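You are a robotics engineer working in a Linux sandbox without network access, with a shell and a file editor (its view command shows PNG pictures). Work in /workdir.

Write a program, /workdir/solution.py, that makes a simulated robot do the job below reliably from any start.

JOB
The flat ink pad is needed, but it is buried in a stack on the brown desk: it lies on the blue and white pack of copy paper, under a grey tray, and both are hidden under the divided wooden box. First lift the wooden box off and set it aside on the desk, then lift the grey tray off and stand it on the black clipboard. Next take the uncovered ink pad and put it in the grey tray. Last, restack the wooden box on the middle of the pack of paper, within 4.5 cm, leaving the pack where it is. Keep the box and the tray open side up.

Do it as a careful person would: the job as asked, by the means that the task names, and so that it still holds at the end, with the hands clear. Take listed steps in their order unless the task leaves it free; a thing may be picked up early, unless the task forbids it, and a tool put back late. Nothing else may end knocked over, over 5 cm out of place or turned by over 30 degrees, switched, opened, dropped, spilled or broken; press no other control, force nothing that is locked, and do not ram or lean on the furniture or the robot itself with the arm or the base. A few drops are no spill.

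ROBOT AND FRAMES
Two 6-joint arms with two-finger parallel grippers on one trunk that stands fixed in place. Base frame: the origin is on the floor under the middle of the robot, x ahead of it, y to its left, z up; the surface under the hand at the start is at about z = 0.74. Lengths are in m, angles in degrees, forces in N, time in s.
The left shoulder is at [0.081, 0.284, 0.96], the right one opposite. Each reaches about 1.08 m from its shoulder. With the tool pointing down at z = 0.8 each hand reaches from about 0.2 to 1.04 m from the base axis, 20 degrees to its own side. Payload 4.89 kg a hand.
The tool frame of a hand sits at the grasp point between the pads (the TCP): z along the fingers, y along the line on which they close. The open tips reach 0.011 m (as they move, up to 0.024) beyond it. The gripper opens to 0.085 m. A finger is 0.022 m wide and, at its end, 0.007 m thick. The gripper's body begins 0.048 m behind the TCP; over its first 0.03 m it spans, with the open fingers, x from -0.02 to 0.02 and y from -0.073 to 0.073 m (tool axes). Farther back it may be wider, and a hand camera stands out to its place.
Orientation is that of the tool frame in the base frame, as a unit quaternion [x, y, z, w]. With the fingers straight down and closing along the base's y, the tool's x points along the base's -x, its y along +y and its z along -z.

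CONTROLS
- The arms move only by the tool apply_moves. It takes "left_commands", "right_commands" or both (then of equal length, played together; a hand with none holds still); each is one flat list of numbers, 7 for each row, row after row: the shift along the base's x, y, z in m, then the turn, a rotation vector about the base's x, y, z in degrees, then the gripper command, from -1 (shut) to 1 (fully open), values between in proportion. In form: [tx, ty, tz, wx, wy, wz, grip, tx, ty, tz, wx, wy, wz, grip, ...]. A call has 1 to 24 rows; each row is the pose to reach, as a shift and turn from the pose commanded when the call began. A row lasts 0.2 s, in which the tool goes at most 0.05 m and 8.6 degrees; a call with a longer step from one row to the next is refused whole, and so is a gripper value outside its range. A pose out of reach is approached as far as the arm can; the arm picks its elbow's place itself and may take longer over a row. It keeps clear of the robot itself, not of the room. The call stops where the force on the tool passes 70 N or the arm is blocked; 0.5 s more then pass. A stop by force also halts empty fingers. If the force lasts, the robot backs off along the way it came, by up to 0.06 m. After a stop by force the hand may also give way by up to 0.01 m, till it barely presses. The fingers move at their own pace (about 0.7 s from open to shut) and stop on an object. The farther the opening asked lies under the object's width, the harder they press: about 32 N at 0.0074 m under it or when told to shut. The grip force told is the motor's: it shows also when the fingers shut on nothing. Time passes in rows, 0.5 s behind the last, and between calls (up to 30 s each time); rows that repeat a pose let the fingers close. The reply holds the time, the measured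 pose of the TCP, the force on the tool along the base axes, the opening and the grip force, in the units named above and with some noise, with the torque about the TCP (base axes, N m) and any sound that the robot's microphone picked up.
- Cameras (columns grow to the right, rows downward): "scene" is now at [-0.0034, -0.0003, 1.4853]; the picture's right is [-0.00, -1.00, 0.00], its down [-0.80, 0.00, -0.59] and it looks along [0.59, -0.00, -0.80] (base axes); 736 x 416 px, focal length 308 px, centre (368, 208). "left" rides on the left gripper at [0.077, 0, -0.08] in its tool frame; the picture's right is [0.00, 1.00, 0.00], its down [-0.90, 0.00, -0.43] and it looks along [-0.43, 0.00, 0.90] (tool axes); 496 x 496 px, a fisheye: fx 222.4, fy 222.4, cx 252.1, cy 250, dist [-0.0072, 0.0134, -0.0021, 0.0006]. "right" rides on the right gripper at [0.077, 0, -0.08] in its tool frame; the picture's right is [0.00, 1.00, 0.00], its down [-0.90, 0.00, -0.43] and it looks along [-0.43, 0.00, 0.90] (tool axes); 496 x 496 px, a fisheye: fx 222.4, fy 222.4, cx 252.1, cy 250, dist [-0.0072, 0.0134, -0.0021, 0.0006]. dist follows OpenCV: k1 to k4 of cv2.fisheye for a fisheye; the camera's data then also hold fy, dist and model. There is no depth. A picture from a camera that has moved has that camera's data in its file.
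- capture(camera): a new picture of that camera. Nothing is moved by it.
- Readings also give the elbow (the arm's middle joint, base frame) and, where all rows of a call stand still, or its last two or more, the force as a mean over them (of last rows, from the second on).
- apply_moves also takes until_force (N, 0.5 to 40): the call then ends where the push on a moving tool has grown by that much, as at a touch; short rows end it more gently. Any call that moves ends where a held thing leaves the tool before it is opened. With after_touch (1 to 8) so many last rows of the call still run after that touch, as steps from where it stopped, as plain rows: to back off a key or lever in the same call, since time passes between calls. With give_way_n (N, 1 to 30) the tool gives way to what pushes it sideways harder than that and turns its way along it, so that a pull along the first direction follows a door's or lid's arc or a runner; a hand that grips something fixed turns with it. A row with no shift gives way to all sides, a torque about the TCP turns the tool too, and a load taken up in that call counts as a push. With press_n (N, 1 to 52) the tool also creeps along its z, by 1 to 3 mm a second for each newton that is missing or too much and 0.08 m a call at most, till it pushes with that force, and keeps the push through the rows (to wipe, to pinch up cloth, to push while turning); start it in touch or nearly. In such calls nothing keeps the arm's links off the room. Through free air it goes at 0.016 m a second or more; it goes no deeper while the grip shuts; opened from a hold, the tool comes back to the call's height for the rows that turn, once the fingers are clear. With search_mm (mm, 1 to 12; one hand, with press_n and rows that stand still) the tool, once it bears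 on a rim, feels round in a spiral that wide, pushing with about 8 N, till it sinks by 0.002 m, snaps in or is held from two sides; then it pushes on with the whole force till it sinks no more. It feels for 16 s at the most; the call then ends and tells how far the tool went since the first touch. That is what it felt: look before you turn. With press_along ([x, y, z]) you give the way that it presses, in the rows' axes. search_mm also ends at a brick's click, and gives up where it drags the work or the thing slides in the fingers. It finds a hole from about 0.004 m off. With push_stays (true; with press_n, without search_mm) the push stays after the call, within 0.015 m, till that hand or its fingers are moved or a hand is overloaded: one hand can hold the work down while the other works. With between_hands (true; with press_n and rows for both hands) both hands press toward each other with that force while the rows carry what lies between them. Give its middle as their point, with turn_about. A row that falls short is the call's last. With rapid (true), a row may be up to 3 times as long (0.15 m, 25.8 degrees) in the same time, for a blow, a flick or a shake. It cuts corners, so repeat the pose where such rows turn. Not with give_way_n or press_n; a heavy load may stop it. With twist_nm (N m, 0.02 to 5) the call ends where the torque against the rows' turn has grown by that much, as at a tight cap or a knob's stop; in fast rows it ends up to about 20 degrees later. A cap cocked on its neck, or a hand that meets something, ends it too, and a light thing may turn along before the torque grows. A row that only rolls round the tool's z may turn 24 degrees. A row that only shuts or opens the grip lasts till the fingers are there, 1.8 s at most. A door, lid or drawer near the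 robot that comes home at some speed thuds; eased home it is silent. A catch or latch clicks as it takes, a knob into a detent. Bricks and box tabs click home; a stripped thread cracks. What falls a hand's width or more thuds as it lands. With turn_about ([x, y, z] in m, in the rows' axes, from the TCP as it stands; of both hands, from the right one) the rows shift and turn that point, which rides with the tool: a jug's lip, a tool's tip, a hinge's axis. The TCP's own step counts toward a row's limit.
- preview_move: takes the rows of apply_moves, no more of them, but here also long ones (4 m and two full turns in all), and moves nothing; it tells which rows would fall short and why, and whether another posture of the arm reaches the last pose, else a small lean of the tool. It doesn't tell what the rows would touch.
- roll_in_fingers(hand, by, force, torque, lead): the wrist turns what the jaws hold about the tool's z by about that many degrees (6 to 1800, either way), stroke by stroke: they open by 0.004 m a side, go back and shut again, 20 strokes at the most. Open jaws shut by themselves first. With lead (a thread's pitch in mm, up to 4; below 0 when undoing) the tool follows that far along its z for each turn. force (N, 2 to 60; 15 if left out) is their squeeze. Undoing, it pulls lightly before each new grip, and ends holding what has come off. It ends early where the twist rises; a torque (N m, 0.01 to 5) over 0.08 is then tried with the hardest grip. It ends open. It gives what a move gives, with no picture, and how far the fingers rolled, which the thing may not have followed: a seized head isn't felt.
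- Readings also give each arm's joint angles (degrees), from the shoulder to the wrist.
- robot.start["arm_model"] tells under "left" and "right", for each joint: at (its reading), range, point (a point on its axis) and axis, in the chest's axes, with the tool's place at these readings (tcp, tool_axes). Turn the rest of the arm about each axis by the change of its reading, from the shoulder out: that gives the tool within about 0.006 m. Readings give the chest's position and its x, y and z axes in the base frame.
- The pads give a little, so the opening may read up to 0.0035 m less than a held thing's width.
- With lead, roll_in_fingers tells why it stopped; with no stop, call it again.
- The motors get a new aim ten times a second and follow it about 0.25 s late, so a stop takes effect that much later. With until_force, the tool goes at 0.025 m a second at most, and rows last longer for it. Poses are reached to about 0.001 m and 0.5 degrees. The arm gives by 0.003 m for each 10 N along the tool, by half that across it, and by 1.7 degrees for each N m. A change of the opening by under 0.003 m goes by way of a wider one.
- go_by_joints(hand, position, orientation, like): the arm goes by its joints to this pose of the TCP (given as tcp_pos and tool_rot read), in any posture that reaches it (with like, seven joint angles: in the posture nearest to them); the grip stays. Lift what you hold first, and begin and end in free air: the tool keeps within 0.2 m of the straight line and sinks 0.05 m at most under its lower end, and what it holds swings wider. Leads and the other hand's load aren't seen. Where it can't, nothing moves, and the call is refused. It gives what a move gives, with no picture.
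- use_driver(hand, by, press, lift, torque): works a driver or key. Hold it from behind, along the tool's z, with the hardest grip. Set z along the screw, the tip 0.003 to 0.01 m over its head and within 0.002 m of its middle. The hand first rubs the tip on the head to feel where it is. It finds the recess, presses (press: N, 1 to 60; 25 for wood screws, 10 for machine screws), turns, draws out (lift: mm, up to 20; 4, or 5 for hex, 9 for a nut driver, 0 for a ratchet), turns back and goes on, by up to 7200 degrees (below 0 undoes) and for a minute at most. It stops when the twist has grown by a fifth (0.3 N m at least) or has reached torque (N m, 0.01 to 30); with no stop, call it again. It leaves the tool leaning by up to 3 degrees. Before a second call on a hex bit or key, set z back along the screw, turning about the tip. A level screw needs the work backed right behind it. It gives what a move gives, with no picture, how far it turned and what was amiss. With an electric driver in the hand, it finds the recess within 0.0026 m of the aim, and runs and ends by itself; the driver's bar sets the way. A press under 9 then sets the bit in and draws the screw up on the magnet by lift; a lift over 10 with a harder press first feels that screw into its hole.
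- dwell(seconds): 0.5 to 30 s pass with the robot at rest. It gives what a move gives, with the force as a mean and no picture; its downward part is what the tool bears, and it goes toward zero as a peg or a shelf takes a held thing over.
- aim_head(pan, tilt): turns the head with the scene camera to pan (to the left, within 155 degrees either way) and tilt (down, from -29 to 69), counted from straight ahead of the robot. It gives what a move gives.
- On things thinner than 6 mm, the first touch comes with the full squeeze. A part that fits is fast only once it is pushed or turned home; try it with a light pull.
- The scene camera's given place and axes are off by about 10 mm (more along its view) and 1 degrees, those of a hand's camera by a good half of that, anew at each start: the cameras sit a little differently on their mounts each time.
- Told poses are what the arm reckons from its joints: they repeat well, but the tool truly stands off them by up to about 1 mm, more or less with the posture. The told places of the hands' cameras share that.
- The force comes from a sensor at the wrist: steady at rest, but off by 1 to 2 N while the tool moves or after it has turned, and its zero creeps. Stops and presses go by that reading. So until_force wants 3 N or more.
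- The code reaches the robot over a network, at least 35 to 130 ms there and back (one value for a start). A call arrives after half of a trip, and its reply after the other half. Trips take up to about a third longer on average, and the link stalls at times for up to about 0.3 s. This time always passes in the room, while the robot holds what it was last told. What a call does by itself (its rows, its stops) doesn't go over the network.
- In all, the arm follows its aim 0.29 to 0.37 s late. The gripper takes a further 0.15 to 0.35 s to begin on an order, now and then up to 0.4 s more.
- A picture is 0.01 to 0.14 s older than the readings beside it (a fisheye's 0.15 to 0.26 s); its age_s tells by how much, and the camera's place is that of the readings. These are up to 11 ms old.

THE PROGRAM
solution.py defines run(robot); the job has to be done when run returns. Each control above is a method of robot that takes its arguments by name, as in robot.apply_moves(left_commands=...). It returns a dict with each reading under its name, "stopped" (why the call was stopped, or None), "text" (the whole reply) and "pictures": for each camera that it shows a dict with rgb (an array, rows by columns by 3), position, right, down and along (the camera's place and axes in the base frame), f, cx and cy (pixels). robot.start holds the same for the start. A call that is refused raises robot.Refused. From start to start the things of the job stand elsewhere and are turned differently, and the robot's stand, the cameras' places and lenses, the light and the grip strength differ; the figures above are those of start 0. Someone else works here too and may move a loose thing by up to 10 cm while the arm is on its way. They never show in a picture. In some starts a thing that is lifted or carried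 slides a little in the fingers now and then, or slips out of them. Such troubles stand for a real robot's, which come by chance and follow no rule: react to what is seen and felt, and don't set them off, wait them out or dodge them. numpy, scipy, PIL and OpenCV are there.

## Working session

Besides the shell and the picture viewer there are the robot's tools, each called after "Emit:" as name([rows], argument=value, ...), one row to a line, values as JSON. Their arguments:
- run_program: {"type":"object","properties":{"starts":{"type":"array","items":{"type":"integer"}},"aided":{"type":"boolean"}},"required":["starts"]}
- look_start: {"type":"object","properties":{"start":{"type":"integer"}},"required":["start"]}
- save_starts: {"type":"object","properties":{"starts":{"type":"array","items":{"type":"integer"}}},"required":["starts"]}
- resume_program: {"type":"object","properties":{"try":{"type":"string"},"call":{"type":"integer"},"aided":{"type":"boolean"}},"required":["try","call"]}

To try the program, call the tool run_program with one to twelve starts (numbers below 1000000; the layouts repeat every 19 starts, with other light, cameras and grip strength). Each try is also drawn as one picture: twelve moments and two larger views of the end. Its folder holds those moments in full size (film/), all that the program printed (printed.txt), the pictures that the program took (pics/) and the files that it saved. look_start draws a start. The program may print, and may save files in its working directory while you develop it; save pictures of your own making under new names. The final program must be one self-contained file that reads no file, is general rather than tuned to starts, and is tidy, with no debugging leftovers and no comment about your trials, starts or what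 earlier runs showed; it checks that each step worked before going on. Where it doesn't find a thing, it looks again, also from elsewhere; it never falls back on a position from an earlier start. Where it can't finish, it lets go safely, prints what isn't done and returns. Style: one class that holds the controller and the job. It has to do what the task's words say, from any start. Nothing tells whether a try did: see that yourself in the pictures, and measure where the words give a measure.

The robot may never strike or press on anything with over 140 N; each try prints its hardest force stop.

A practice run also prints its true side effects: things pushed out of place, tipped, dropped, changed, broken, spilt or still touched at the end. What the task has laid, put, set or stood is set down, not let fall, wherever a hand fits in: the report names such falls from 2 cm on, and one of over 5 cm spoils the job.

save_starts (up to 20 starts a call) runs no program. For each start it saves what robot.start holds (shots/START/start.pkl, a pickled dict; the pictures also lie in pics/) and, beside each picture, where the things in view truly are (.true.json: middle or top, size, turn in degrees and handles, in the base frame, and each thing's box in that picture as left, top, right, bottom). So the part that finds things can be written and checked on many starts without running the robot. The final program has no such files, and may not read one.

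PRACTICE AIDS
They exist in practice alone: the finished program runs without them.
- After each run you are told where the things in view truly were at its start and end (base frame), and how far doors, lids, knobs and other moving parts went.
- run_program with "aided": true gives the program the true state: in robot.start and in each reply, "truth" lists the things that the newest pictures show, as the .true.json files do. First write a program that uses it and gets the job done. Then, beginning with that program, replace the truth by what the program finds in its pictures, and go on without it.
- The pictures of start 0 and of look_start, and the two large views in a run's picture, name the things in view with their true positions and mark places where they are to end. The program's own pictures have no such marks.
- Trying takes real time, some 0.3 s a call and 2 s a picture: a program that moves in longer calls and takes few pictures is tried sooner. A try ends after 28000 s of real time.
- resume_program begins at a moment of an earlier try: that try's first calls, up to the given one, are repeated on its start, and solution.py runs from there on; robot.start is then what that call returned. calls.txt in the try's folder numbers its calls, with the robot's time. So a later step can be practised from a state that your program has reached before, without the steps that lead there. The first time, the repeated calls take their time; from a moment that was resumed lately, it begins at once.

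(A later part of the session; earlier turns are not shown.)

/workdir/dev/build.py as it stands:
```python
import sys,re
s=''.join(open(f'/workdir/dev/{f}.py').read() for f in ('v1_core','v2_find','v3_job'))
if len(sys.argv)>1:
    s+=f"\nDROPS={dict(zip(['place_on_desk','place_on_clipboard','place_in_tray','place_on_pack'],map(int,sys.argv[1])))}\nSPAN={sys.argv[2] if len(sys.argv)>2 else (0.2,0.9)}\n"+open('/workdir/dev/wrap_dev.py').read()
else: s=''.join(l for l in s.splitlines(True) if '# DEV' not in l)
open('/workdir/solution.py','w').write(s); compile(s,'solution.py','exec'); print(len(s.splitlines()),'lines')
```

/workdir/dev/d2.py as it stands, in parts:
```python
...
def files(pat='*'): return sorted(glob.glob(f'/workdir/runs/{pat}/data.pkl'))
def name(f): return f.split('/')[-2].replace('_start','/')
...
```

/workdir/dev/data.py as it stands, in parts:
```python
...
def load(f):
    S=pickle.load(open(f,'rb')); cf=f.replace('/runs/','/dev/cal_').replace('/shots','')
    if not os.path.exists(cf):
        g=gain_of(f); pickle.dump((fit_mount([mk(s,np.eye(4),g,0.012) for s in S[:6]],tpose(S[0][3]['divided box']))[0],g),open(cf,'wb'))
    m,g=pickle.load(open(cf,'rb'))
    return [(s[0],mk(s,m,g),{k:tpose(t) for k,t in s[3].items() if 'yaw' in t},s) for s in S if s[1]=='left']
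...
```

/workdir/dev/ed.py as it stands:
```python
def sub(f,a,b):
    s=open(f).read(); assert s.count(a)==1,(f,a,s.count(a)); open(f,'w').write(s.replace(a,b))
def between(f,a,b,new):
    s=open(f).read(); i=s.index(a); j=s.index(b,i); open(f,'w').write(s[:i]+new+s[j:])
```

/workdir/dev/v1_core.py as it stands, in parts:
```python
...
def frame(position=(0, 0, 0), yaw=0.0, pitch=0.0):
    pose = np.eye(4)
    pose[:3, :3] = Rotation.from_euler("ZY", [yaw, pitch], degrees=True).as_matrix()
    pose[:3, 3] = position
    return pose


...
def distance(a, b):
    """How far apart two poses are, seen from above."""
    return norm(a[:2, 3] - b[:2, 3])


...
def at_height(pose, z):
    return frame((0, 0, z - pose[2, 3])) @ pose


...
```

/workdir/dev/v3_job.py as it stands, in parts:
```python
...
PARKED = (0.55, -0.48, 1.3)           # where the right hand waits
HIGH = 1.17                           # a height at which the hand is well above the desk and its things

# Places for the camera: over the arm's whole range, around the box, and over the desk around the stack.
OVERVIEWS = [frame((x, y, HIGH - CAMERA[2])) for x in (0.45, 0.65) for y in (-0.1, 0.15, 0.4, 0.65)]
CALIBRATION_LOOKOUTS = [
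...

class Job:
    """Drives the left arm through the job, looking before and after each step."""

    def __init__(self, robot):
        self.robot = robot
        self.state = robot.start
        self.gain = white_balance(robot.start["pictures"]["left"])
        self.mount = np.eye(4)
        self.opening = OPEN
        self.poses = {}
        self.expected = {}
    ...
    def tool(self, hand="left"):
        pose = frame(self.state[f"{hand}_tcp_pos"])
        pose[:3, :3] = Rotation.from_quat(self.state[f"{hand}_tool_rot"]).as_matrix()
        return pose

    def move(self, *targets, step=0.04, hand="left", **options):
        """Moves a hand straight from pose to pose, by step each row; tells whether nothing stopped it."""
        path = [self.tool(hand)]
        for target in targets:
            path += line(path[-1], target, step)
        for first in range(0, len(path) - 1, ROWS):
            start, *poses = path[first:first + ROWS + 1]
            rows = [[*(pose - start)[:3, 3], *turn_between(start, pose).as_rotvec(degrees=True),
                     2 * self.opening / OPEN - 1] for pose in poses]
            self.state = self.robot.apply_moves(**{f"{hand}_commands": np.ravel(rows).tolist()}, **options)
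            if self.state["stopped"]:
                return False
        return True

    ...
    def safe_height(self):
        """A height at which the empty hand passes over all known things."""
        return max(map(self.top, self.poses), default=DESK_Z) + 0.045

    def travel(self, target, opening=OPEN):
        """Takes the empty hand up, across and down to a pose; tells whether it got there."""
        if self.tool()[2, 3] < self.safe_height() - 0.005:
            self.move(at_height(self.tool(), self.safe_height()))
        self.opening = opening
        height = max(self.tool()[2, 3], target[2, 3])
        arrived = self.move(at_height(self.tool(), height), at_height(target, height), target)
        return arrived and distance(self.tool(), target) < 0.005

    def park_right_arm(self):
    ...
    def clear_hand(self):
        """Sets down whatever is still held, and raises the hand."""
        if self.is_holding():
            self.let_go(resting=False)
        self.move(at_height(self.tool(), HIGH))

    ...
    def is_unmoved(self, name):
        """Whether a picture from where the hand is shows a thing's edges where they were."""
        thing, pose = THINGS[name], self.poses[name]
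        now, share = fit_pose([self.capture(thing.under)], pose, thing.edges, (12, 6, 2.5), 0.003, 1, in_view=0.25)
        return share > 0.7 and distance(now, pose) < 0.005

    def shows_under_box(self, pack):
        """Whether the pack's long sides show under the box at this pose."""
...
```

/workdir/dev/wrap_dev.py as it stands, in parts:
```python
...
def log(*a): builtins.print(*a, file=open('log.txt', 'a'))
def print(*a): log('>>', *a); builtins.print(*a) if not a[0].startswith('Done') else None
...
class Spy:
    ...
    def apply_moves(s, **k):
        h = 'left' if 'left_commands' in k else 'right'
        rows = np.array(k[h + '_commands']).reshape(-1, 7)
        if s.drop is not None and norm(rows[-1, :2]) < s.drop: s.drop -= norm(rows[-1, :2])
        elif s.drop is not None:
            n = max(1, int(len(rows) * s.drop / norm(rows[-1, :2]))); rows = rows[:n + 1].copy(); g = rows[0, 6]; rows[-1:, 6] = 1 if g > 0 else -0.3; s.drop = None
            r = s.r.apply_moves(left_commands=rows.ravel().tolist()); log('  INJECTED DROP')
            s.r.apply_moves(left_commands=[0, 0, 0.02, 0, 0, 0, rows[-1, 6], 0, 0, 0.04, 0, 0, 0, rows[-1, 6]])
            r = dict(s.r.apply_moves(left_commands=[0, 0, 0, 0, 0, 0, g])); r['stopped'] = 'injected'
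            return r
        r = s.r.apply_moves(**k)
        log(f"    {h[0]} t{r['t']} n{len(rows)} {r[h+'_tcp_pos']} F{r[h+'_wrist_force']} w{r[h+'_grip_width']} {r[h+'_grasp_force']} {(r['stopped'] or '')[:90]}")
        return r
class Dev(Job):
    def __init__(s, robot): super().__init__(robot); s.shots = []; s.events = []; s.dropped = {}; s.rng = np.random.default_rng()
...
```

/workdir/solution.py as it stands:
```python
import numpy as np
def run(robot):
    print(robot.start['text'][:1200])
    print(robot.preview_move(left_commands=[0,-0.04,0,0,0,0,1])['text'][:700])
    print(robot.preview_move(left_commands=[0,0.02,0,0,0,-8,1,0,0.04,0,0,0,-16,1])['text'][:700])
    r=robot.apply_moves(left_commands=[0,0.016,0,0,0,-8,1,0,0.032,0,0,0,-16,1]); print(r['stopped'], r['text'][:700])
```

Emit:
resume_program(try="027_start60", call=17)

```text
start 60: the program ran to its end; ended at 27 s after 3 calls; force stops 0; side effects: none; picture: runs/028_start60/film.png
truly, at the start (base frame, m): divided box middle [0.605, 0.087, 0.892], turned 0.0 degrees; brown desk middle [0.57, -0.465, 0.37], turned -90.0 degrees; ball tray middle [0.6, 0.082, 0.825], turned 0.0 degrees; clipboard middle [0.615, 0.353, 0.746], turned -28.0 degrees; ream of paper middle [0.55, 0.08, 0.766], turned 0.0 degrees; computer mouse middle [0.529, -0.328, 0.758], turned -78.0 degrees; computer power button middle [0.477, -0.435, 0.817], slid to -0.0 (shut 0.0, open 0.003); clipboard clip middle [0.704, 0.305, 0.751], turned to -0.0 degrees (shut 0.0, open 30.0); mouse cord middle [0.408, -0.46, 0.751]; computer screen middle [0.492, -0.62, 0.964], turned to -0.2 degrees (shut 0.0, open 12.0); desktop computer middle [0.498, -0.618, 0.867], turned -77.0 degrees
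truly, at the end (base frame, m): divided box middle [0.605, 0.087, 0.892], turned 0.0 degrees; brown desk middle [0.57, -0.465, 0.37], turned -90.0 degrees; ball tray middle [0.6, 0.082, 0.825], turned 0.0 degrees; clipboard middle [0.615, 0.353, 0.746], turned -28.0 degrees; ream of paper middle [0.55, 0.08, 0.766], turned 0.0 degrees; computer screen middle [0.492, -0.62, 0.964], turned to -0.2 degrees (shut 0.0, open 12.0)
truly, parts that move: computer power button slides from 0 (shut) to 3 (open) mm: -0 at the start, -0 to -0 on the way, -0 at the end; clipboard clip turns from 0 (shut) to 30 (open) degrees: -0 at the start, -0 to -0 on the way, -0 at the end; computer screen turns from 0 (shut) to 12 (open) degrees: -0.2 at the start, -0.2 to -0.2 on the way, -0.2 at the end
t: 25.6
left_tcp_pos: [0.6821, -0.1192, 1.1199]
left_tool_rot: [0.0, 1.0, -0.001, 0.003]
left_wrist_force: [0.1, 0.2, 0.5]
left_moment: [-0.03, 0.02, 0.0]
left_grip_width: 0.0851
left_grasp_force: 0.0
left_joint angles: [31.6, 58.9, 0.0, 3.4, 62.6, 90.0, 31.6]
left_elbow: [0.366, 0.2232, 1.1791]
left hand out of reach, approached as far as the arm can: row 13 (row 13: joint 3 at its end (1 is at the shoulder); short by 0.009 m and 0.0 degrees)
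right_tcp_pos: [0.55, -0.4795, 1.3005]
right_tool_rot: [0.0, 1.0, 0.0, 0.0]
right_wrist_force: [-0.4, 0.1, 0.0]
right_moment: [-0.01, -0.06, -0.01]
right_grip_width: 0.0851
right_grasp_force: 0.1
right_joint angles: [-22.7, 2.2, 0.0, 64.1, 66.3, 90.0, -22.7]
right_elbow: [0.078, -0.4201, 1.3848]
left joints allow a turn about the tool's z of: [200.0, -140.0]
chest position: [-0.0, 0.0002, 0.96]
chest axes: [[1.0, -0.0001, 0.0001], [0.0001, 1.0, -0.0001], [-0.0001, 0.0001, 1.0]]
head pan, tilt: [8.3, 50.3]
left hand would fall short: row 1 (row 1: joint 3 at its end (1 is at the shoulder); short by 0.037 m and 0.0 degrees; no clear posture reaches the last pose from here; it does with the tool turned by [-30.0, 0.0, 0.0] degrees about the base axes)
every row is in reach
None t: 27.0
left_tcp_pos: [0.6812, -0.087, 1.1203]
left_tool_rot: [0.139, 0.99, 0.001, 0.001]
left_wrist_force: [0.4, -0.5, -0.1]
left_moment: [0.07, 0.06, -0.03]
left_grip_width: 0.0851
left_grasp_force: 0.0
left_joint angles: [29.6, 48.1, 0.0, 24.3, 72.5, 90.1, 13.7]
left_elbow: [0.3321, 0.258, 1.244]
right_tcp_pos: [0.5502, -0.4796, 1.3003]
right_tool_rot: [0.0, 1.0, 0.0, 0.0]
right_wrist_force: [-0.1, 0.1, -0.2]
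right_moment: [0.0, -0.01, 0.0]
right_grip_width: 0.0851
right_grasp_force: 0.0
right_joint angles: [-22.7, 2.2, 0.0, 64.1, 66.3, 90.0, -22.7]
right_elbow: [0.078, -0.4201, 1.3848]
left joints allow a turn about the tool's z of: [180.0, -160.0]
chest position: [0.0001, 0.0001, 0.96]
```

```bash
cd /workdir/dev; export OMP_NUM_THREADS=1; cat > c3.py <<'E'
from d2 import *
for f in files('02[2-7]*'):
    S,E=pickle.load(open(f,'rb'))
    P=np.array([s['tool'][:3,3] for s in S]); r=norm(P-(0.081,0.284,0.58),axis=1); h=norm(P[:,:2]-(0.081,0.284),axis=1)
    print(name(f),'far',[(int(i),round(float(r[i]),3),round(float(P[i,2]),2)) for i in np.where(r>0.885)[0]][:8],'near',h.min().round(3),P[h.argmin()].round(2))
E
python3 c3.py
```

```text
023/12 far [(13, 0.886, 1.17), (24, 0.898, 1.17)] near 0.382 [0.46 0.23 1.03]
024/0 far [(1, 0.907, 1.17), (24, 0.899, 1.17)] near 0.226 [0.3  0.32 1.17]
024/15 far [(24, 0.898, 1.17)] near 0.382 [0.46 0.23 1.03]
024/19 far [(1, 0.907, 1.17), (13, 0.889, 1.17), (24, 0.899, 1.17)] near 0.224 [0.3  0.32 0.94]
024/2 far [(1, 0.908, 1.17), (13, 0.886, 1.17), (24, 0.899, 1.17)] near 0.272 [0.35 0.29 0.88]
024/21 far [(13, 0.887, 1.17), (24, 0.899, 1.17)] near 0.275 [0.36 0.29 0.89]
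024/26 far [(24, 0.907, 1.17)] near 0.427 [0.5  0.36 1.17]
024/30 far [(1, 0.907, 1.17), (24, 0.899, 1.17)] near 0.197 [0.24 0.4  0.94]
024/31 far [(1, 0.907, 1.17), (13, 0.887, 1.17), (24, 0.899, 1.17)] near 0.383 [0.46 0.23 1.03]
025/33 far [(1, 0.907, 1.17), (13, 0.885, 1.17), (25, 0.898, 1.17)] near 0.335 [0.4  0.18 1.05]
025/35 far [(1, 0.908, 1.17), (25, 0.899, 1.17), (47, 0.907, 1.17), (49, 0.898, 1.17), (54, 0.917, 1.17), (55, 0.981, 1.17), (56, 0.919, 1.17), (57, 0.919, 1.17)] near 0.175 [0.24 0.21 0.94]
025/39 far [(1, 0.907, 1.17), (25, 0.899, 1.17), (47, 0.907, 1.17), (51, 0.899, 1.17), (52, 0.917, 1.17), (53, 0.981, 1.17), (56, 0.909, 1.17), (57, 0.911, 1.17)] near 0.159 [0.23 0.24 0.94]
025/43 far [(25, 0.907, 1.17), (26, 0.911, 1.17)] near 0.461 [0.53 0.17 0.94]
026/33 far [(1, 0.907, 1.17), (13, 0.886, 1.17), (25, 0.899, 1.17), (70, 0.89, 1.09), (73, 0.886, 1.17)] near 0.353 [0.43 0.35 0.94]
027/58 far [(1, 0.907, 1.17), (13, 0.889, 1.17), (25, 0.898, 1.17)] near 0.201 [0.28 0.28 1.17]
027/60 far [(1, 0.899, 1.17), (5, 0.903, 1.12), (6, 0.904, 1.12), (7, 0.907, 1.13), (13, 0.904, 1.17), (25, 0.898, 1.17), (26, 0.9, 1.17)] near 0.445 [0.51 0.18 1.03]
027/62 far [(25, 0.907, 1.17), (26, 0.91, 1.17)] near 0.457 [0.52 0.17 0.94]
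027/63 far [(25, 0.907, 1.17), (27, 0.899, 1.17), (29, 0.89, 1.17)] near 0.479 [0.56 0.26 1.05]
027/65 far [(1, 0.907, 1.17), (13, 0.885, 1.17), (25, 0.898, 1.17), (27, 0.925, 1.17)] near 0.382 [0.46 0.23 1.03]
027/66 far [(13, 0.886, 1.17), (25, 0.899, 1.17)] near 0.382 [0.46 0.23 1.03]
027/67 far [(1, 0.907, 1.17), (5, 0.903, 1.12), (6, 0.905, 1.12), (7, 0.907, 1.13), (13, 0.904, 1.17), (25, 0.898, 1.17)] near 0.369 [0.45 0.26 0.94]
027/68 far [(1, 0.907, 1.17), (25, 0.898, 1.17)] near 0.196 [0.24 0.4  0.94]
```

```bash
cd /workdir; python3 - <<'E'
import pickle,glob,numpy as np
for f in sorted(glob.glob('shots/*/start.pkl'))[:3]:
    s=pickle.load(open(f,'rb')); print(f,s['arm_model']['left'],s['chest position'] if 'chest position' in s else list(s))
E
```

```text
shots/0/start.pkl {'at': [-8.77, 1.94, 0.0, 93.38, 95.44, 89.98, -8.79], 'range': [[-170.0, 170.0], [-95.0, 112.0], [0.0, 0.0], [2.0, 164.0], [-66.0, 273.0], [-170.0, 170.0], [-175.0, 175.0]], 'point': [[0.06, 0.42, 0.0], [0.081, 0.2836, 0.0], [0.081, 0.2836, 0.0], [0.0753, 0.4153, 0.4248], [0.461, 0.4748, 0.3884], [0.4804, 0.3493, 0.3884], [0.5794, 0.3645, 0.2886]], 'axis': [[0.0, 0.0, -1.0], [-0.1524, 0.9883, 0.0], [0.0, 0.0, 0.0], [-0.1524, 0.9883, 0.0], [0.1524, -0.9883, 0.0], [0.9883, 0.1524, 0.002], [-0.002, 0.0, 1.0]], 'slides': [False, False, False, False, False, False, False], 'tcp': [0.5797, 0.3645, 0.1465], 'tool_axes': [[-1.0, 0.0004, -0.002], [0.0004, 1.0, 0.0], [0.002, 0.0, -1.0]]} [0.0001, -0.0001, 0.9602]
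shots/1/start.pkl {'at': [-15.1, 2.86, 0.0, 94.93, 97.8, 90.03, -15.07], 'range': [[-170.0, 170.0], [-95.0, 112.0], [0.0, 0.0], [2.0, 164.0], [-66.0, 273.0], [-170.0, 170.0], [-175.0, 175.0]], 'point': [[0.06, 0.42, 0.0], [0.096, 0.2868, 0.0], [0.096, 0.2868, 0.0], [0.0823, 0.4188, 0.4245], [0.4572, 0.52, 0.3714], [0.4903, 0.3973, 0.3714], [0.5869, 0.4235, 0.2714]], 'axis': [[0.0, 0.0, -1.0], [-0.2606, 0.9655, 0.0], [0.0, 0.0, 0.0], [-0.2606, 0.9655, 0.0], [0.2606, -0.9655, 0.0], [0.9655, 0.2606, 0.0002], [-0.0001, -0.0005, 1.0]], 'slides': [False, False, False, False, False, False, False], 'tcp': [0.5869, 0.4235, 0.1293], 'tool_axes': [[-1.0, -0.0006, -0.0001], [-0.0006, 1.0, 0.0005], [0.0001, 0.0005, -1.0]]} [-0.0001, 0.0001, 0.9599]
shots/10/start.pkl {'at': [-7.08, 4.34, 0.0, 91.62, 95.98, 90.0, -7.09], 'range': [[-170.0, 170.0], [-95.0, 112.0], [0.0, 0.0], [2.0, 164.0], [-66.0, 273.0], [-170.0, 170.0], [-175.0, 175.0]], 'point': [[0.06, 0.42, 0.0], [0.077, 0.2831, 0.0], [0.077, 0.2831, 0.0], [0.0928, 0.417, 0.4238], [0.4797, 0.4651, 0.383], [0.4954, 0.3391, 0.383], [0.5946, 0.3514, 0.2831]], 'axis': [[0.0, 0.0, -1.0], [-0.1233, 0.9924, 0.0], [0.0, 0.0, 0.0], [-0.1233, 0.9924, 0.0], [0.1233, -0.9924, 0.0], [0.9924, 0.1233, 0.0003], [-0.0003, 0.0, 1.0]], 'slides': [False, False, False, False, False, False, False], 'tcp': [0.5947, 0.3514, 0.141], 'tool_axes': [[-1.0, 0.0002, -0.0003], [0.0002, 1.0, 0.0], [0.0003, 0.0, -1.0]]} [0.0, 0.0001, 0.96]
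```

```bash
cd /workdir/dev; python3 - <<'E'
from ed import *
sub('v3_job.py','''HIGH = 1.17                           # a height at which the hand is well above the desk and its things
''','''HIGH = 1.17                           # a height at which the hand is well above the desk and its things
PIVOT = (0.06, 0.42, 0.7)             # pointing down, the left hand reaches all round this point,
NEAREST, FARTHEST = 0.22, 0.905       # between these distances
''')
sub('v3_job.py','''

class Job:''','''

def within_reach(tool):
    """The pose, moved level towards or away from the pivot as far as the arm needs."""
    *across, up = tool[:3, 3] - PIVOT
    wanted = np.clip(norm(across), NEAREST, np.sqrt(FARTHEST ** 2 - up ** 2))
    return frame([*np.multiply(across, wanted / norm(across) - 1), 0]) @ tool


class Job:''')
sub('v3_job.py','''        """Moves a hand straight from pose to pose, by step each row; tells whether nothing stopped it."""''','''        """Moves a hand straight from pose to pose, by step each row; tells whether it got to the last."""''')
sub('v3_job.py','''            if self.state["stopped"]:
''','''            if self.state["stopped"] or norm((self.tool(hand) - poses[-1])[:3, 3]) > 0.01:
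''')
sub('v3_job.py','''        if self.tool()[2, 3] < self.safe_height() - 0.005:
            self.move(at_height(self.tool(), self.safe_height()))
        self.opening = opening
        height = max(self.tool()[2, 3], target[2, 3])
        arrived = self.move(at_height(self.tool(), height), at_height(target, height), target)
        return arrived and distance(self.tool(), target) < 0.005
''','''        if self.tool()[2, 3] < self.safe_height() - 0.005:
            self.move(within_reach(at_height(self.tool(), self.safe_height())))
        self.opening = opening
        height = max(self.tool()[2, 3], target[2, 3])
        way = at_height(self.tool(), height), at_height(target, height), target
        return self.move(*map(within_reach, way)) and distance(self.tool(), target) < 0.005
''')
sub('v3_job.py','''        self.move(at_height(self.tool(), HIGH))''','''        self.move(within_reach(at_height(self.tool(), HIGH)))''')
sub('v3_job.py','''        return share > 0.7

    # ----''','''        return share > 0.8

    # ----''')
sub('wrap_dev.py','''        r = s.r.apply_moves(**k)
''','''        r = s.r.apply_moves(**k)
        for l in r['text'].splitlines():
            if 'out of reach' in l or 'short by' in l: log('  SHORT', l[:200])
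''')
E
python3 build.py 0000
```

```text
1064 lines
```

Emit:
run_program(starts=[60], aided=true)

```text
start 60: the program ran to its end; ended at 441 s after 267 calls; force stops 0; side effects: none; picture: runs/029_start60/film.png
truly, at the start (base frame, m): divided box middle [0.605, 0.087, 0.892], turned 0.0 degrees; brown desk middle [0.57, -0.465, 0.37], turned -90.0 degrees; ball tray middle [0.6, 0.082, 0.825], turned 0.0 degrees; clipboard middle [0.615, 0.353, 0.746], turned -28.0 degrees; ream of paper middle [0.55, 0.08, 0.766], turned 0.0 degrees; computer mouse middle [0.529, -0.328, 0.758], turned -78.0 degrees; computer power button middle [0.477, -0.435, 0.817], slid to -0.0 (shut 0.0, open 0.003); clipboard clip middle [0.704, 0.305, 0.751], turned to -0.0 degrees (shut 0.0, open 30.0); mouse cord middle [0.408, -0.46, 0.751]; computer screen middle [0.492, -0.62, 0.964], turned to -0.2 degrees (shut 0.0, open 12.0); desktop computer middle [0.498, -0.618, 0.867], turned -77.0 degrees
truly, at the end (base frame, m): divided box middle [0.55, 0.08, 0.841], turned 90.0 degrees; brown desk middle [0.57, -0.465, 0.37], turned -90.0 degrees; ball tray middle [0.583, 0.369, 0.761], turned 62.0 degrees; clipboard middle [0.615, 0.353, 0.746], turned -28.0 degrees; ink pad middle [0.581, 0.37, 0.757], turned 62.0 degrees; ream of paper middle [0.55, 0.08, 0.766], turned 0.0 degrees; computer screen middle [0.492, -0.62, 0.964], turned to -0.2 degrees (shut 0.0, open 12.0)
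truly, parts that move: computer power button slides from 0 (shut) to 3 (open) mm: -0 at the start, -0 to -0 on the way, -0 at the end; clipboard clip turns from 0 (shut) to 30 (open) degrees: -0 at the start, -0 to -0 on the way, -0 at the end; computer screen turns from 0 (shut) to 12 (open) degrees: -0.2 at the start, -0.2 to -0.2 on the way, -0.2 at the end
The job is done.
```

```bash
cd /workdir/dev; grep -E 'SHORT|find (box|ink|desk)|under' ../runs/029_start60/log.txt | cut -c1-170
```

```text
  find box [0, 1] [0.6052 0.0846 0.8902] yaw 180.0 tilt 5.1 [1. 1. 1. 1.] err [ 0.2 -2.4 -1.8] -0.0 truetilt 6 1.1s
  find box [2, 3] [0.6058 0.0836 0.8904] yaw -179.9 tilt 5.1 [0.997 0.997 0.997 0.997] err [ 0.8 -3.4 -1.6] 0.1 truetilt 6 1.0s
  find box [10, 11] [0.6054 0.0856 0.8906] yaw 180.0 tilt 5.7 [1. 1. 1. 1.] err [ 0.4 -1.4 -1.4] -0.0 truetilt 6 0.8s
  find desk [12, 13] [ 0.5708 -0.1814  0.74  ] yaw 87.0 tilt 0.0 [0.045 0.02  0.02  0.018]  0.8s
  find box [20, 21] [ 0.5697 -0.1825  0.789 ] yaw 86.6 tilt 0.3 [1.    1.    1.    0.997] err [-0.3 -0.5  0. ] -0.4 truetilt 0 1.3s
  find ink pad [41, 42] [0.6005 0.0782 0.7967] yaw -0.5 tilt 0.3 [0.976 0.976 0.56  0.56 ] err [ 0.5 -1.8 -3.3] -0.5 truetilt 0 0.6s
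  find ink pad [51, 52] [0.5806 0.3692 0.7549] yaw 61.5 tilt 1.9 [0.995 0.995 0.858 0.855] err [-0.4 -0.8 -2.1] -0.5 truetilt 0 0.5s
  find box [55, 56] [ 0.5698 -0.1823  0.7887] yaw 86.6 tilt 0.4 [0.982 0.977 0.943 0.943] err [-0.2 -0.3 -0.3] -0.4 truetilt 0 1.3s
  find box [65, 66] [0.5493 0.079  0.8414] yaw 89.6 tilt 0.1 [1. 1. 1. 1.] err [-0.7 -1.   0.4] -0.4 truetilt 0 1.0s
  under box [69, 70] 1.0
  find ink pad [75, 76] [0.5806 0.369  0.7554] yaw 61.4 tilt 2.2 [0.993 0.993 0.857 0.857] err [-0.4 -1.  -1.6] -0.6 truetilt 0 0.6s
```

Emit:
run_program(starts=[67,68,76,80,81,83,70,74], aided=true)

```text
start 67: the program ran to its end; ended at 468 s after 271 calls; force stops 0; side effects: none; picture: runs/030_start67/film.png
truly, at the start (base frame, m): divided box middle [0.605, 0.087, 0.892], turned 0.0 degrees; brown desk middle [0.57, -0.465, 0.37], turned -90.0 degrees; ball tray middle [0.6, 0.082, 0.825], turned 0.0 degrees; clipboard middle [0.585, 0.306, 0.746], turned 180.0 degrees; ream of paper middle [0.55, 0.08, 0.766], turned 0.0 degrees; computer mouse middle [0.529, -0.328, 0.758], turned -78.0 degrees; clipboard clip middle [0.484, 0.307, 0.751], turned to -0.0 degrees (shut 0.0, open 30.0); mouse cord middle [0.408, -0.46, 0.751]; computer screen middle [0.492, -0.62, 0.964], turned to -0.2 degrees (shut 0.0, open 12.0)
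truly, at the end (base frame, m): divided box middle [0.549, 0.08, 0.841], turned 90.0 degrees; brown desk middle [0.57, -0.465, 0.37], turned -90.0 degrees; ball tray middle [0.62, 0.306, 0.761], turned -91.0 degrees; clipboard middle [0.585, 0.306, 0.746], turned 180.0 degrees; ink pad middle [0.619, 0.306, 0.757], turned 90.0 degrees; ream of paper middle [0.55, 0.08, 0.766], turned 0.0 degrees; computer screen middle [0.492, -0.62, 0.964], turned to -0.2 degrees (shut 0.0, open 12.0); clipboard clip middle [0.484, 0.307, 0.751], turned to -0.0 degrees (shut 0.0, open 30.0)
truly, parts that move: clipboard clip turns from 0 (shut) to 30 (open) degrees: -0 at the start, -0 to -0 on the way, -0 at the end; computer screen turns from 0 (shut) to 12 (open) degrees: -0.2 at the start, -0.2 to -0.2 on the way, -0.2 at the end; computer power button slides from 0 (shut) to 3 (open) mm: -0 at the start, -0 to -0 on the way, -0 at the end
The job is done.

start 68: the program ran to its end; ended at 488 s after 306 calls; force stops 0; side effects: none; picture: runs/030_start68/film.png
truly, at the start (base frame, m): divided box middle [0.555, 0.137, 0.892], turned 0.0 degrees; brown desk middle [0.52, -0.415, 0.37], turned -90.0 degrees; ball tray middle [0.55, 0.132, 0.825], turned 0.0 degrees; clipboard middle [0.39, 0.418, 0.746], turned 167.0 degrees; ream of paper middle [0.5, 0.13, 0.766], turned 0.0 degrees; computer mouse middle [0.479, -0.278, 0.758], turned -78.0 degrees; computer power button middle [0.427, -0.385, 0.817], slid to -0.0 (shut 0.0, open 0.003); clipboard clip middle [0.291, 0.44, 0.751], turned to -0.0 degrees (shut 0.0, open 30.0); computer screen middle [0.442, -0.57, 0.964], turned to -0.2 degrees (shut 0.0, open 12.0)
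truly, at the end (base frame, m): divided box middle [0.499, 0.129, 0.841], turned 90.0 degrees; brown desk middle [0.52, -0.415, 0.37], turned -90.0 degrees; ball tray middle [0.425, 0.408, 0.761], turned 77.0 degrees; clipboard middle [0.39, 0.418, 0.746], turned 167.0 degrees; ink pad middle [0.426, 0.407, 0.757], turned 78.0 degrees; ream of paper middle [0.5, 0.13, 0.766], turned 0.0 degrees; computer screen middle [0.442, -0.57, 0.964], turned to -0.2 degrees (shut 0.0, open 12.0); clipboard clip middle [0.291, 0.44, 0.751], turned to -0.0 degrees (shut 0.0, open 30.0)
truly, parts that move: computer power button slides from 0 (shut) to 3 (open) mm: -0 at the start, -0 to -0 on the way, -0 at the end; clipboard clip turns from 0 (shut) to 30 (open) degrees: -0 at the start, -0 to -0 on the way, -0 at the end; computer screen turns from 0 (shut) to 12 (open) degrees: -0.2 at the start, -0.2 to -0.2 on the way, -0.2 at the end
The job is done.

start 76: the program ran to its end; ended at 538 s after 321 calls; force stops 0; side effects: none; picture: runs/030_start76/film.png
truly, at the start (base frame, m): divided box middle [0.555, 0.137, 0.892], turned 0.0 degrees; brown desk middle [0.52, -0.415, 0.37], turned -90.0 degrees; ball tray middle [0.55, 0.132, 0.825], turned 0.0 degrees; clipboard middle [0.437, 0.384, 0.746], turned -176.0 degrees; ream of paper middle [0.5, 0.13, 0.766], turned 0.0 degrees; computer mouse middle [0.479, -0.278, 0.758], turned -78.0 degrees; computer power button middle [0.427, -0.385, 0.817], slid to -0.0 (shut 0.0, open 0.003); mouse cord middle [0.358, -0.41, 0.751]; computer screen middle [0.442, -0.57, 0.964], turned to -0.2 degrees (shut 0.0, open 12.0); clipboard clip middle [0.336, 0.377, 0.751], turned to -0.0 degrees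 (shut 0.0, open 30.0)
truly, at the end (base frame, m): divided box middle [0.5, 0.129, 0.841], turned 90.0 degrees; brown desk middle [0.52, -0.415, 0.37], turned -90.0 degrees; ball tray middle [0.473, 0.386, 0.761], turned -86.0 degrees; clipboard middle [0.437, 0.384, 0.746], turned -176.0 degrees; ink pad middle [0.476, 0.387, 0.757], turned -86.0 degrees; ream of paper middle [0.5, 0.13, 0.766], turned 0.0 degrees; computer screen middle [0.442, -0.57, 0.964], turned to -0.2 degrees (shut 0.0, open 12.0)
truly, parts that move: computer power button slides from 0 (shut) to 3 (open) mm: -0 at the start, -0 to -0 on the way, -0 at the end; computer screen turns from 0 (shut) to 12 (open) degrees: -0.2 at the start, -0.2 to -0.2 on the way, -0.2 at the end; clipboard clip turns from 0 (shut) to 30 (open) degrees: -0 at the start, -0 to -0 on the way, -0 at the end
The tray slipped out of the fingers.
The job is done.

start 80: the program ran to its end; ended at 446 s after 272 calls; force stops 0; side effects: none; picture: runs/030_start80/film.png
truly, at the start (base frame, m): divided box middle [0.555, 0.137, 0.892], turned 0.0 degrees; brown desk middle [0.52, -0.415, 0.37], turned -90.0 degrees; ball tray middle [0.55, 0.132, 0.825], turned 0.0 degrees; clipboard middle [0.551, 0.391, 0.746], turned 159.0 degrees; ream of paper middle [0.5, 0.13, 0.766], turned 0.0 degrees; computer mouse middle [0.479, -0.278, 0.758], turned -78.0 degrees; clipboard clip middle [0.456, 0.426, 0.751], turned to -0.0 degrees (shut 0.0, open 30.0); computer power button middle [0.427, -0.385, 0.817], slid to -0.0 (shut 0.0, open 0.003)
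truly, at the end (base frame, m): divided box middle [0.499, 0.13, 0.841], turned 90.0 degrees; brown desk middle [0.52, -0.415, 0.37], turned -90.0 degrees; ball tray middle [0.585, 0.378, 0.761], turned -111.0 degrees; clipboard middle [0.551, 0.391, 0.746], turned 159.0 degrees; ink pad middle [0.585, 0.377, 0.757], turned 69.0 degrees; ream of paper middle [0.5, 0.13, 0.766], turned 0.0 degrees; computer screen middle [0.442, -0.57, 0.964], turned to -0.2 degrees (shut 0.0, open 12.0); clipboard clip middle [0.456, 0.426, 0.751], turned to -0.0 degrees (shut 0.0, open 30.0)
truly, parts that move: clipboard clip turns from 0 (shut) to 30 (open) degrees: -0 at the start, -0 to -0 on the way, -0 at the end; computer power button slides from 0 (shut) to 3 (open) mm: -0 at the start, -0 to -0 on the way, -0 at the end; computer screen turns from 0 (shut) to 12 (open) degrees: -0.2 at the start, -0.2 to -0.2 on the way, -0.2 at the end
The job is done.

start 81: the program ran to its end; ended at 436 s after 267 calls; force stops 0; side effects: none; picture: runs/030_start81/film.png
truly, at the start (base frame, m): divided box middle [0.595, 0.313, 0.892], turned -180.0 degrees; brown desk middle [0.63, 0.865, 0.37], turned 90.0 degrees; clipboard middle [0.58, 0.042, 0.746], turned -20.0 degrees; ream of paper middle [0.65, 0.32, 0.766], turned 180.0 degrees; clipboard clip middle [0.675, 0.007, 0.751], turned to -0.0 degrees (shut 0.0, open 30.0)
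truly, at the end (base frame, m): divided box middle [0.652, 0.321, 0.841], turned -90.0 degrees; brown desk middle [0.63, 0.865, 0.37], turned 90.0 degrees; ball tray middle [0.547, 0.055, 0.761], turned -110.0 degrees; clipboard middle [0.58, 0.042, 0.746], turned -20.0 degrees; ink pad middle [0.551, 0.052, 0.757], turned -110.0 degrees; ream of paper middle [0.65, 0.32, 0.766], turned 180.0 degrees
truly, parts that move: clipboard clip turns from 0 (shut) to 30 (open) degrees: -0 at the start, -0 to -0 on the way, -0 at the end; computer power button slides from 0 (shut) to 3 (open) mm: -0 at the start, -0 to -0 on the way, -0 at the end; computer screen turns from 0 (shut) to 12 (open) degrees: -0.2 at the start, -0.2 to -0.2 on the way, -0.2 at the end
The job is done.

start 83: the program ran to its end; ended at 466 s after 276 calls; force stops 0; side effects: none; picture: runs/030_start83/film.png
truly, at the start (base frame, m): divided box middle [0.595, 0.313, 0.892], turned -180.0 degrees; brown desk middle [0.63, 0.865, 0.37], turned 90.0 degrees; clipboard middle [0.692, 0.042, 0.746], turned 174.0 degrees; ream of paper middle [0.65, 0.32, 0.766], turned 180.0 degrees; clipboard clip middle [0.592, 0.054, 0.751], turned to -0.0 degrees (shut 0.0, open 30.0)
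truly, at the end (base frame, m): divided box middle [0.651, 0.32, 0.841], turned -90.0 degrees; brown desk middle [0.63, 0.865, 0.37], turned 90.0 degrees; ball tray middle [0.732, 0.043, 0.761], turned -94.0 degrees; clipboard middle [0.692, 0.042, 0.746], turned 174.0 degrees; ink pad middle [0.734, 0.043, 0.757], turned -94.0 degrees; ream of paper middle [0.65, 0.32, 0.766], turned 180.0 degrees; clipboard clip middle [0.592, 0.054, 0.751], turned to -0.0 degrees (shut 0.0, open 30.0)
truly, parts that move: clipboard clip turns from 0 (shut) to 30 (open) degrees: -0 at the start, -0 to -0 on the way, -0 at the end; computer power button slides from 0 (shut) to 3 (open) mm: -0 at the start, -0 to -0 on the way, -0 at the end; computer screen turns from 0 (shut) to 12 (open) degrees: -0.2 at the start, -0.2 to -0.2 on the way, -0.2 at the end
The job is done.

start 70: the program ran to its end; ended at 430 s after 269 calls; force stops 0; side effects: none; picture: runs/030_start70/film.png
truly, at the start (base frame, m): divided box middle [0.555, 0.087, 0.892], turned 0.0 degrees; brown desk middle [0.52, -0.465, 0.37], turned -90.0 degrees; ball tray middle [0.55, 0.082, 0.825], turned 0.0 degrees; clipboard middle [0.436, 0.307, 0.746], turned 170.0 degrees; ream of paper middle [0.5, 0.08, 0.766], turned 0.0 degrees; computer mouse middle [0.479, -0.328, 0.758], turned -78.0 degrees; computer power button middle [0.427, -0.435, 0.817], slid to -0.0 (shut 0.0, open 0.003); clipboard clip middle [0.336, 0.324, 0.751], turned to -0.0 degrees (shut 0.0, open 30.0); mouse cord middle [0.358, -0.46, 0.751]
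truly, at the end (base frame, m): divided box middle [0.5, 0.08, 0.841], turned 90.0 degrees; brown desk middle [0.52, -0.465, 0.37], turned -90.0 degrees; ball tray middle [0.47, 0.3, 0.761], turned -100.0 degrees; clipboard middle [0.436, 0.307, 0.746], turned 170.0 degrees; ink pad middle [0.47, 0.3, 0.757], turned 80.0 degrees; ream of paper middle [0.5, 0.08, 0.766], turned 0.0 degrees; computer screen middle [0.442, -0.62, 0.964], turned to -0.2 degrees (shut 0.0, open 12.0); clipboard clip middle [0.336, 0.324, 0.751], turned to -0.0 degrees (shut 0.0, open 30.0)
truly, parts that move: computer power button slides from 0 (shut) to 3 (open) mm: -0 at the start, -0 to -0 on the way, -0 at the end; clipboard clip turns from 0 (shut) to 30 (open) degrees: -0 at the start, -0 to -0 on the way, -0 at the end; computer screen turns from 0 (shut) to 12 (open) degrees: -0.2 at the start, -0.2 to -0.2 on the way, -0.2 at the end
The job is done.

start 74: the program ran to its end; ended at 444 s after 275 calls; force stops 0; side effects: none; picture: runs/030_start74/film.png
truly, at the start (base frame, m): divided box middle [0.555, 0.087, 0.892], turned 0.0 degrees; brown desk middle [0.52, -0.465, 0.37], turned -90.0 degrees; ball tray middle [0.55, 0.082, 0.825], turned 0.0 degrees; clipboard middle [0.451, 0.353, 0.746], turned 89.0 degrees; ream of paper middle [0.5, 0.08, 0.766], turned 0.0 degrees; computer mouse middle [0.479, -0.328, 0.758], turned -78.0 degrees; computer power button middle [0.427, -0.435, 0.817], slid to -0.0 (shut 0.0, open 0.003); mouse cord middle [0.358, -0.46, 0.751]; computer screen middle [0.442, -0.62, 0.964], turned to -0.2 degrees (shut 0.0, open 12.0); clipboard clip middle [0.452, 0.454, 0.751], turned to -0.0 degrees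 (shut 0.0, open 30.0)
truly, at the end (base frame, m): divided box middle [0.5, 0.081, 0.841], turned 90.0 degrees; brown desk middle [0.52, -0.465, 0.37], turned -90.0 degrees; ball tray middle [0.451, 0.315, 0.761], turned 0.0 degrees; clipboard middle [0.451, 0.353, 0.746], turned 89.0 degrees; ink pad middle [0.451, 0.313, 0.757], turned 0.0 degrees; ream of paper middle [0.5, 0.08, 0.766], turned 0.0 degrees; computer screen middle [0.442, -0.62, 0.964], turned to -0.2 degrees (shut 0.0, open 12.0); clipboard clip middle [0.452, 0.454, 0.751], turned to -0.0 degrees (shut 0.0, open 30.0)
truly, parts that move: computer power button slides from 0 (shut) to 3 (open) mm: -0 at the start, -0 to -0 on the way, -0 at the end; computer screen turns from 0 (shut) to 12 (open) degrees: -0.2 at the start, -0.2 to -0.2 on the way, -0.2 at the end; clipboard clip turns from 0 (shut) to 30 (open) degrees: -0 at the start, -0 to -0 on the way, -0 at the end
The job is done.
```

```bash
cd /workdir/dev; grep -E 'SHORT|under|unmoved.*False|None' ../runs/030*/log.txt | grep -v 'find pack' | sed 's/..\/runs\///; s/\/log.txt//' | cut -c1-220; for d in ../runs/030*; do echo -n "$(basename $d) "; grep -E 'find (box|ink pad|pack) ' $d/log.txt | awk '/find box/{n++; if(n==3||n==4) print} /find ink/{m++; if(m==1) print}' | sed -E 's/.*err (\[[^]]*\]).*/\1/' | tr '\n' ' '; grep 'find desk' $d/log.txt | cut -c20-110; done; grep -v '^    ' ../runs/030_start76/log.txt | sed -n '/place_on_clipboard/,/Done/p' | head -24 | cut -c1-150
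```

```text
030_start67:  under box [71, 72] 1.0
030_start68:  find clipboard [24, 25] None [0.382 0.381 0.369 0.367] TRUE [0.39, 0.418, 0.746] 167.0 0 3.3s
030_start68:  unmoved ink pad False
030_start68:  under box [81, 82] 1.0
030_start70:  under box [70, 71] 1.0
030_start74:  under box [72, 73] 1.0
030_start76:  find tray [39, 40] None [0.62  0.615 0.581 0.413] TRUE [0.53, 0.283, 0.797] -24.0 16 3.4s
030_start76:  under box [86, 87] 1.0
030_start80:  under box [71, 72] 1.0
030_start81:  find clipboard [24, 25] None [0.393 0.38  0.371 0.352] TRUE [0.58, 0.042, 0.746] -20.0 0 3.6s
030_start81:  under box [69, 70] 1.0
030_start83:  under box [72, 73] 1.0
030_start67 [ 0.9 -0.2 -0.3] [1.3 0.2 0.1] [ 0.7 -0.3 -2.1] ] [ 0.5708 -0.1812  0.74  ] yaw 87.0 tilt 0.0 [0.045 0.02  0.02  0.018]  0.9s
030_start68 [ 0.  -1.7 -1. ] [-0.8 -0.2 -1.3] [-0.6 -1.9 -2.2] ] [ 0.5218 -0.1245  0.74  ] yaw 87.0 tilt 0.0 [0.045 0.025 0.025 0.021]  1.1s
030_start70 [ 0.6 -1.  -1.4] [ 0.2 -0.9 -0.2] [ 0.6 -1.5 -2.5] ] [ 0.5251 -0.1773  0.74  ] yaw 87.0 tilt 0.0 [0.045 0.02  0.02  0.02 ]  1.0s
030_start74 [ 1.  -0.2 -0.8] [ 0.3 -0.7  0.5] [ 1.2 -0.7 -3. ] ] [ 0.5251 -0.1775  0.74  ] yaw 87.0 tilt 0.0 [0.045 0.025 0.025 0.02 ]  0.9s
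030_start76 [ 1.5  0.1 -1.5] [ 1.7  1.7 -1.7] [ 1.4  0.  -2.6] ] [ 0.5284 -0.1221  0.74  ] yaw 87.0 tilt 0.0 [0.045 0.025 0.025 0.025]  1.0s
030_start80 [ 0.8 -1.4 -1.3] [ 0.  -0.9  1.2] [ 0.7 -1.6 -3.1] ] [ 0.5282 -0.1273  0.74  ] yaw 87.0 tilt 0.0 [0.045 0.025 0.025 0.022]  0.9s
030_start81 [ 0.6  0.3 -0.3] [ 0.5 -0.5  0.7] [ 0.7  1.3 -1.7] ] [0.6173 0.5669 0.74  ] yaw 90.0 tilt 0.0 [0.045 0.03  0.025 0.025]  0.9s
030_start83 [-0.2 -0.3  0.6] [ 0.9 -0.3  1.5] [ 0.1  0.9 -0.7] ] [0.6094 0.5717 0.74  ] yaw 87.0 tilt 0.0 [0.045 0.025 0.025 0.02 ]  0.9s
PUT tray place_on_clipboard
  find tray [22, 23] [0.552  0.1329 0.8236] yaw 0.1 tilt 5.8 [0.977 0.977 0.453 0.43 ] err [ 2.   0.9 -1.4] 0.1 truetilt 6 3.0s
  find clipboard [24, 25] [0.4403 0.38   0.7426] yaw -178.3 tilt 0.1 [0.805 0.802 0.799 0.799] err [ 3.3 -4.  -3.4] -2.3 truetilt 0 3.6s
  find clipboard [26, 27] [0.4382 0.3848 0.7418] yaw -176.0 tilt 0.1 [0.733 0.733 0.733 0.462] err [ 1.2  0.8 -4.2] 0.0 truetilt 0 3.7s
  find clipboard [28, 29] [0.4384 0.384  0.7422] yaw -176.2 tilt 0.1 [0.763 0.762 0.458 0.439] err [ 1.4 -0.  -3.8] -0.2 truetilt 0 3.5s
  find pack [30, 31] [0.5012 0.1305 0.7666] yaw -0.1 tilt 0.0 [0.69 0.82] err [1.2 0.5 0.6] -0.1 truetilt 0 1.6s
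  find pack [32, 33] [0.5005 0.1305 0.7661] yaw -0.0 tilt 0.0 [0.72 0.69] err [0.5 0.5 0.1] -0.0 truetilt 0 1.6s
  unmoved tray True
  unmoved tray True
  carry tray [0.4743 0.3864 0.7617] yaw -86.2 tilt 0.1
  sag tray 36 0.0 [0.85, 0.85, 0.409, 0.38, 0.369] true [ 0.  -1.   1.4] tilt 0 (0.6) z 0.856
  sag tray 37 0.0 [0.85, 0.842, 0.38, 0.358, 0.348] true [-0.7 -1.4  0.9] tilt 0 (0.1) z 0.857
  sag tray 38 55.3 [0.407, 0.38, 0.198, 0.178, 0.137] true [  0.2  10.2 -47.8] tilt 15 (0.3) z 0.809
>> The tray slipped out of the fingers.
  carried False
  find tray [39, 40] None [0.62  0.615 0.581 0.413] TRUE [0.53, 0.283, 0.797] -24.0 16 3.4s
  find tray [41, 42] [0.5264 0.2974 0.7959] yaw 158.9 tilt 16.5 [0.971 0.969 0.883 0.496] err [0.4 1.4 1.9] -2.1 truetilt 15 3.2s
  find tray [43, 44] [0.5276 0.298  0.7929] yaw 159.3 tilt 17.0 [0.936 0.903 0.903 0.399] err [ 1.6  2.  -1.1] -1.7 truetilt 15 3.1s
  find tray [45, 46] [0.5271 0.2968 0.7932] yaw 159.3 tilt 14.6 [0.972 0.963 0.934 0.37 ] err [ 1.1  0.8 -0.8] -1.7 truetilt 15 3.2s
  find clipboard [47, 48] [0.4384 0.3835 0.7425] yaw -176.2 tilt 0.1 [0.764 0.763 0.763 0.756] err [ 1.4 -0.5 -3.5] -0.2 truetilt 0 3.0s
  unmoved tray True
  unmoved tray True
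  carry tray [0.4744 0.3859 0.7619] yaw 93.8 tilt 0.1
  sag tray 51 0.0 [0.833, 0.766, 0.492, 0.492, 0.38] true [-0.5 -2.3  1. ] tilt 1 (0.2) z 0.848
```

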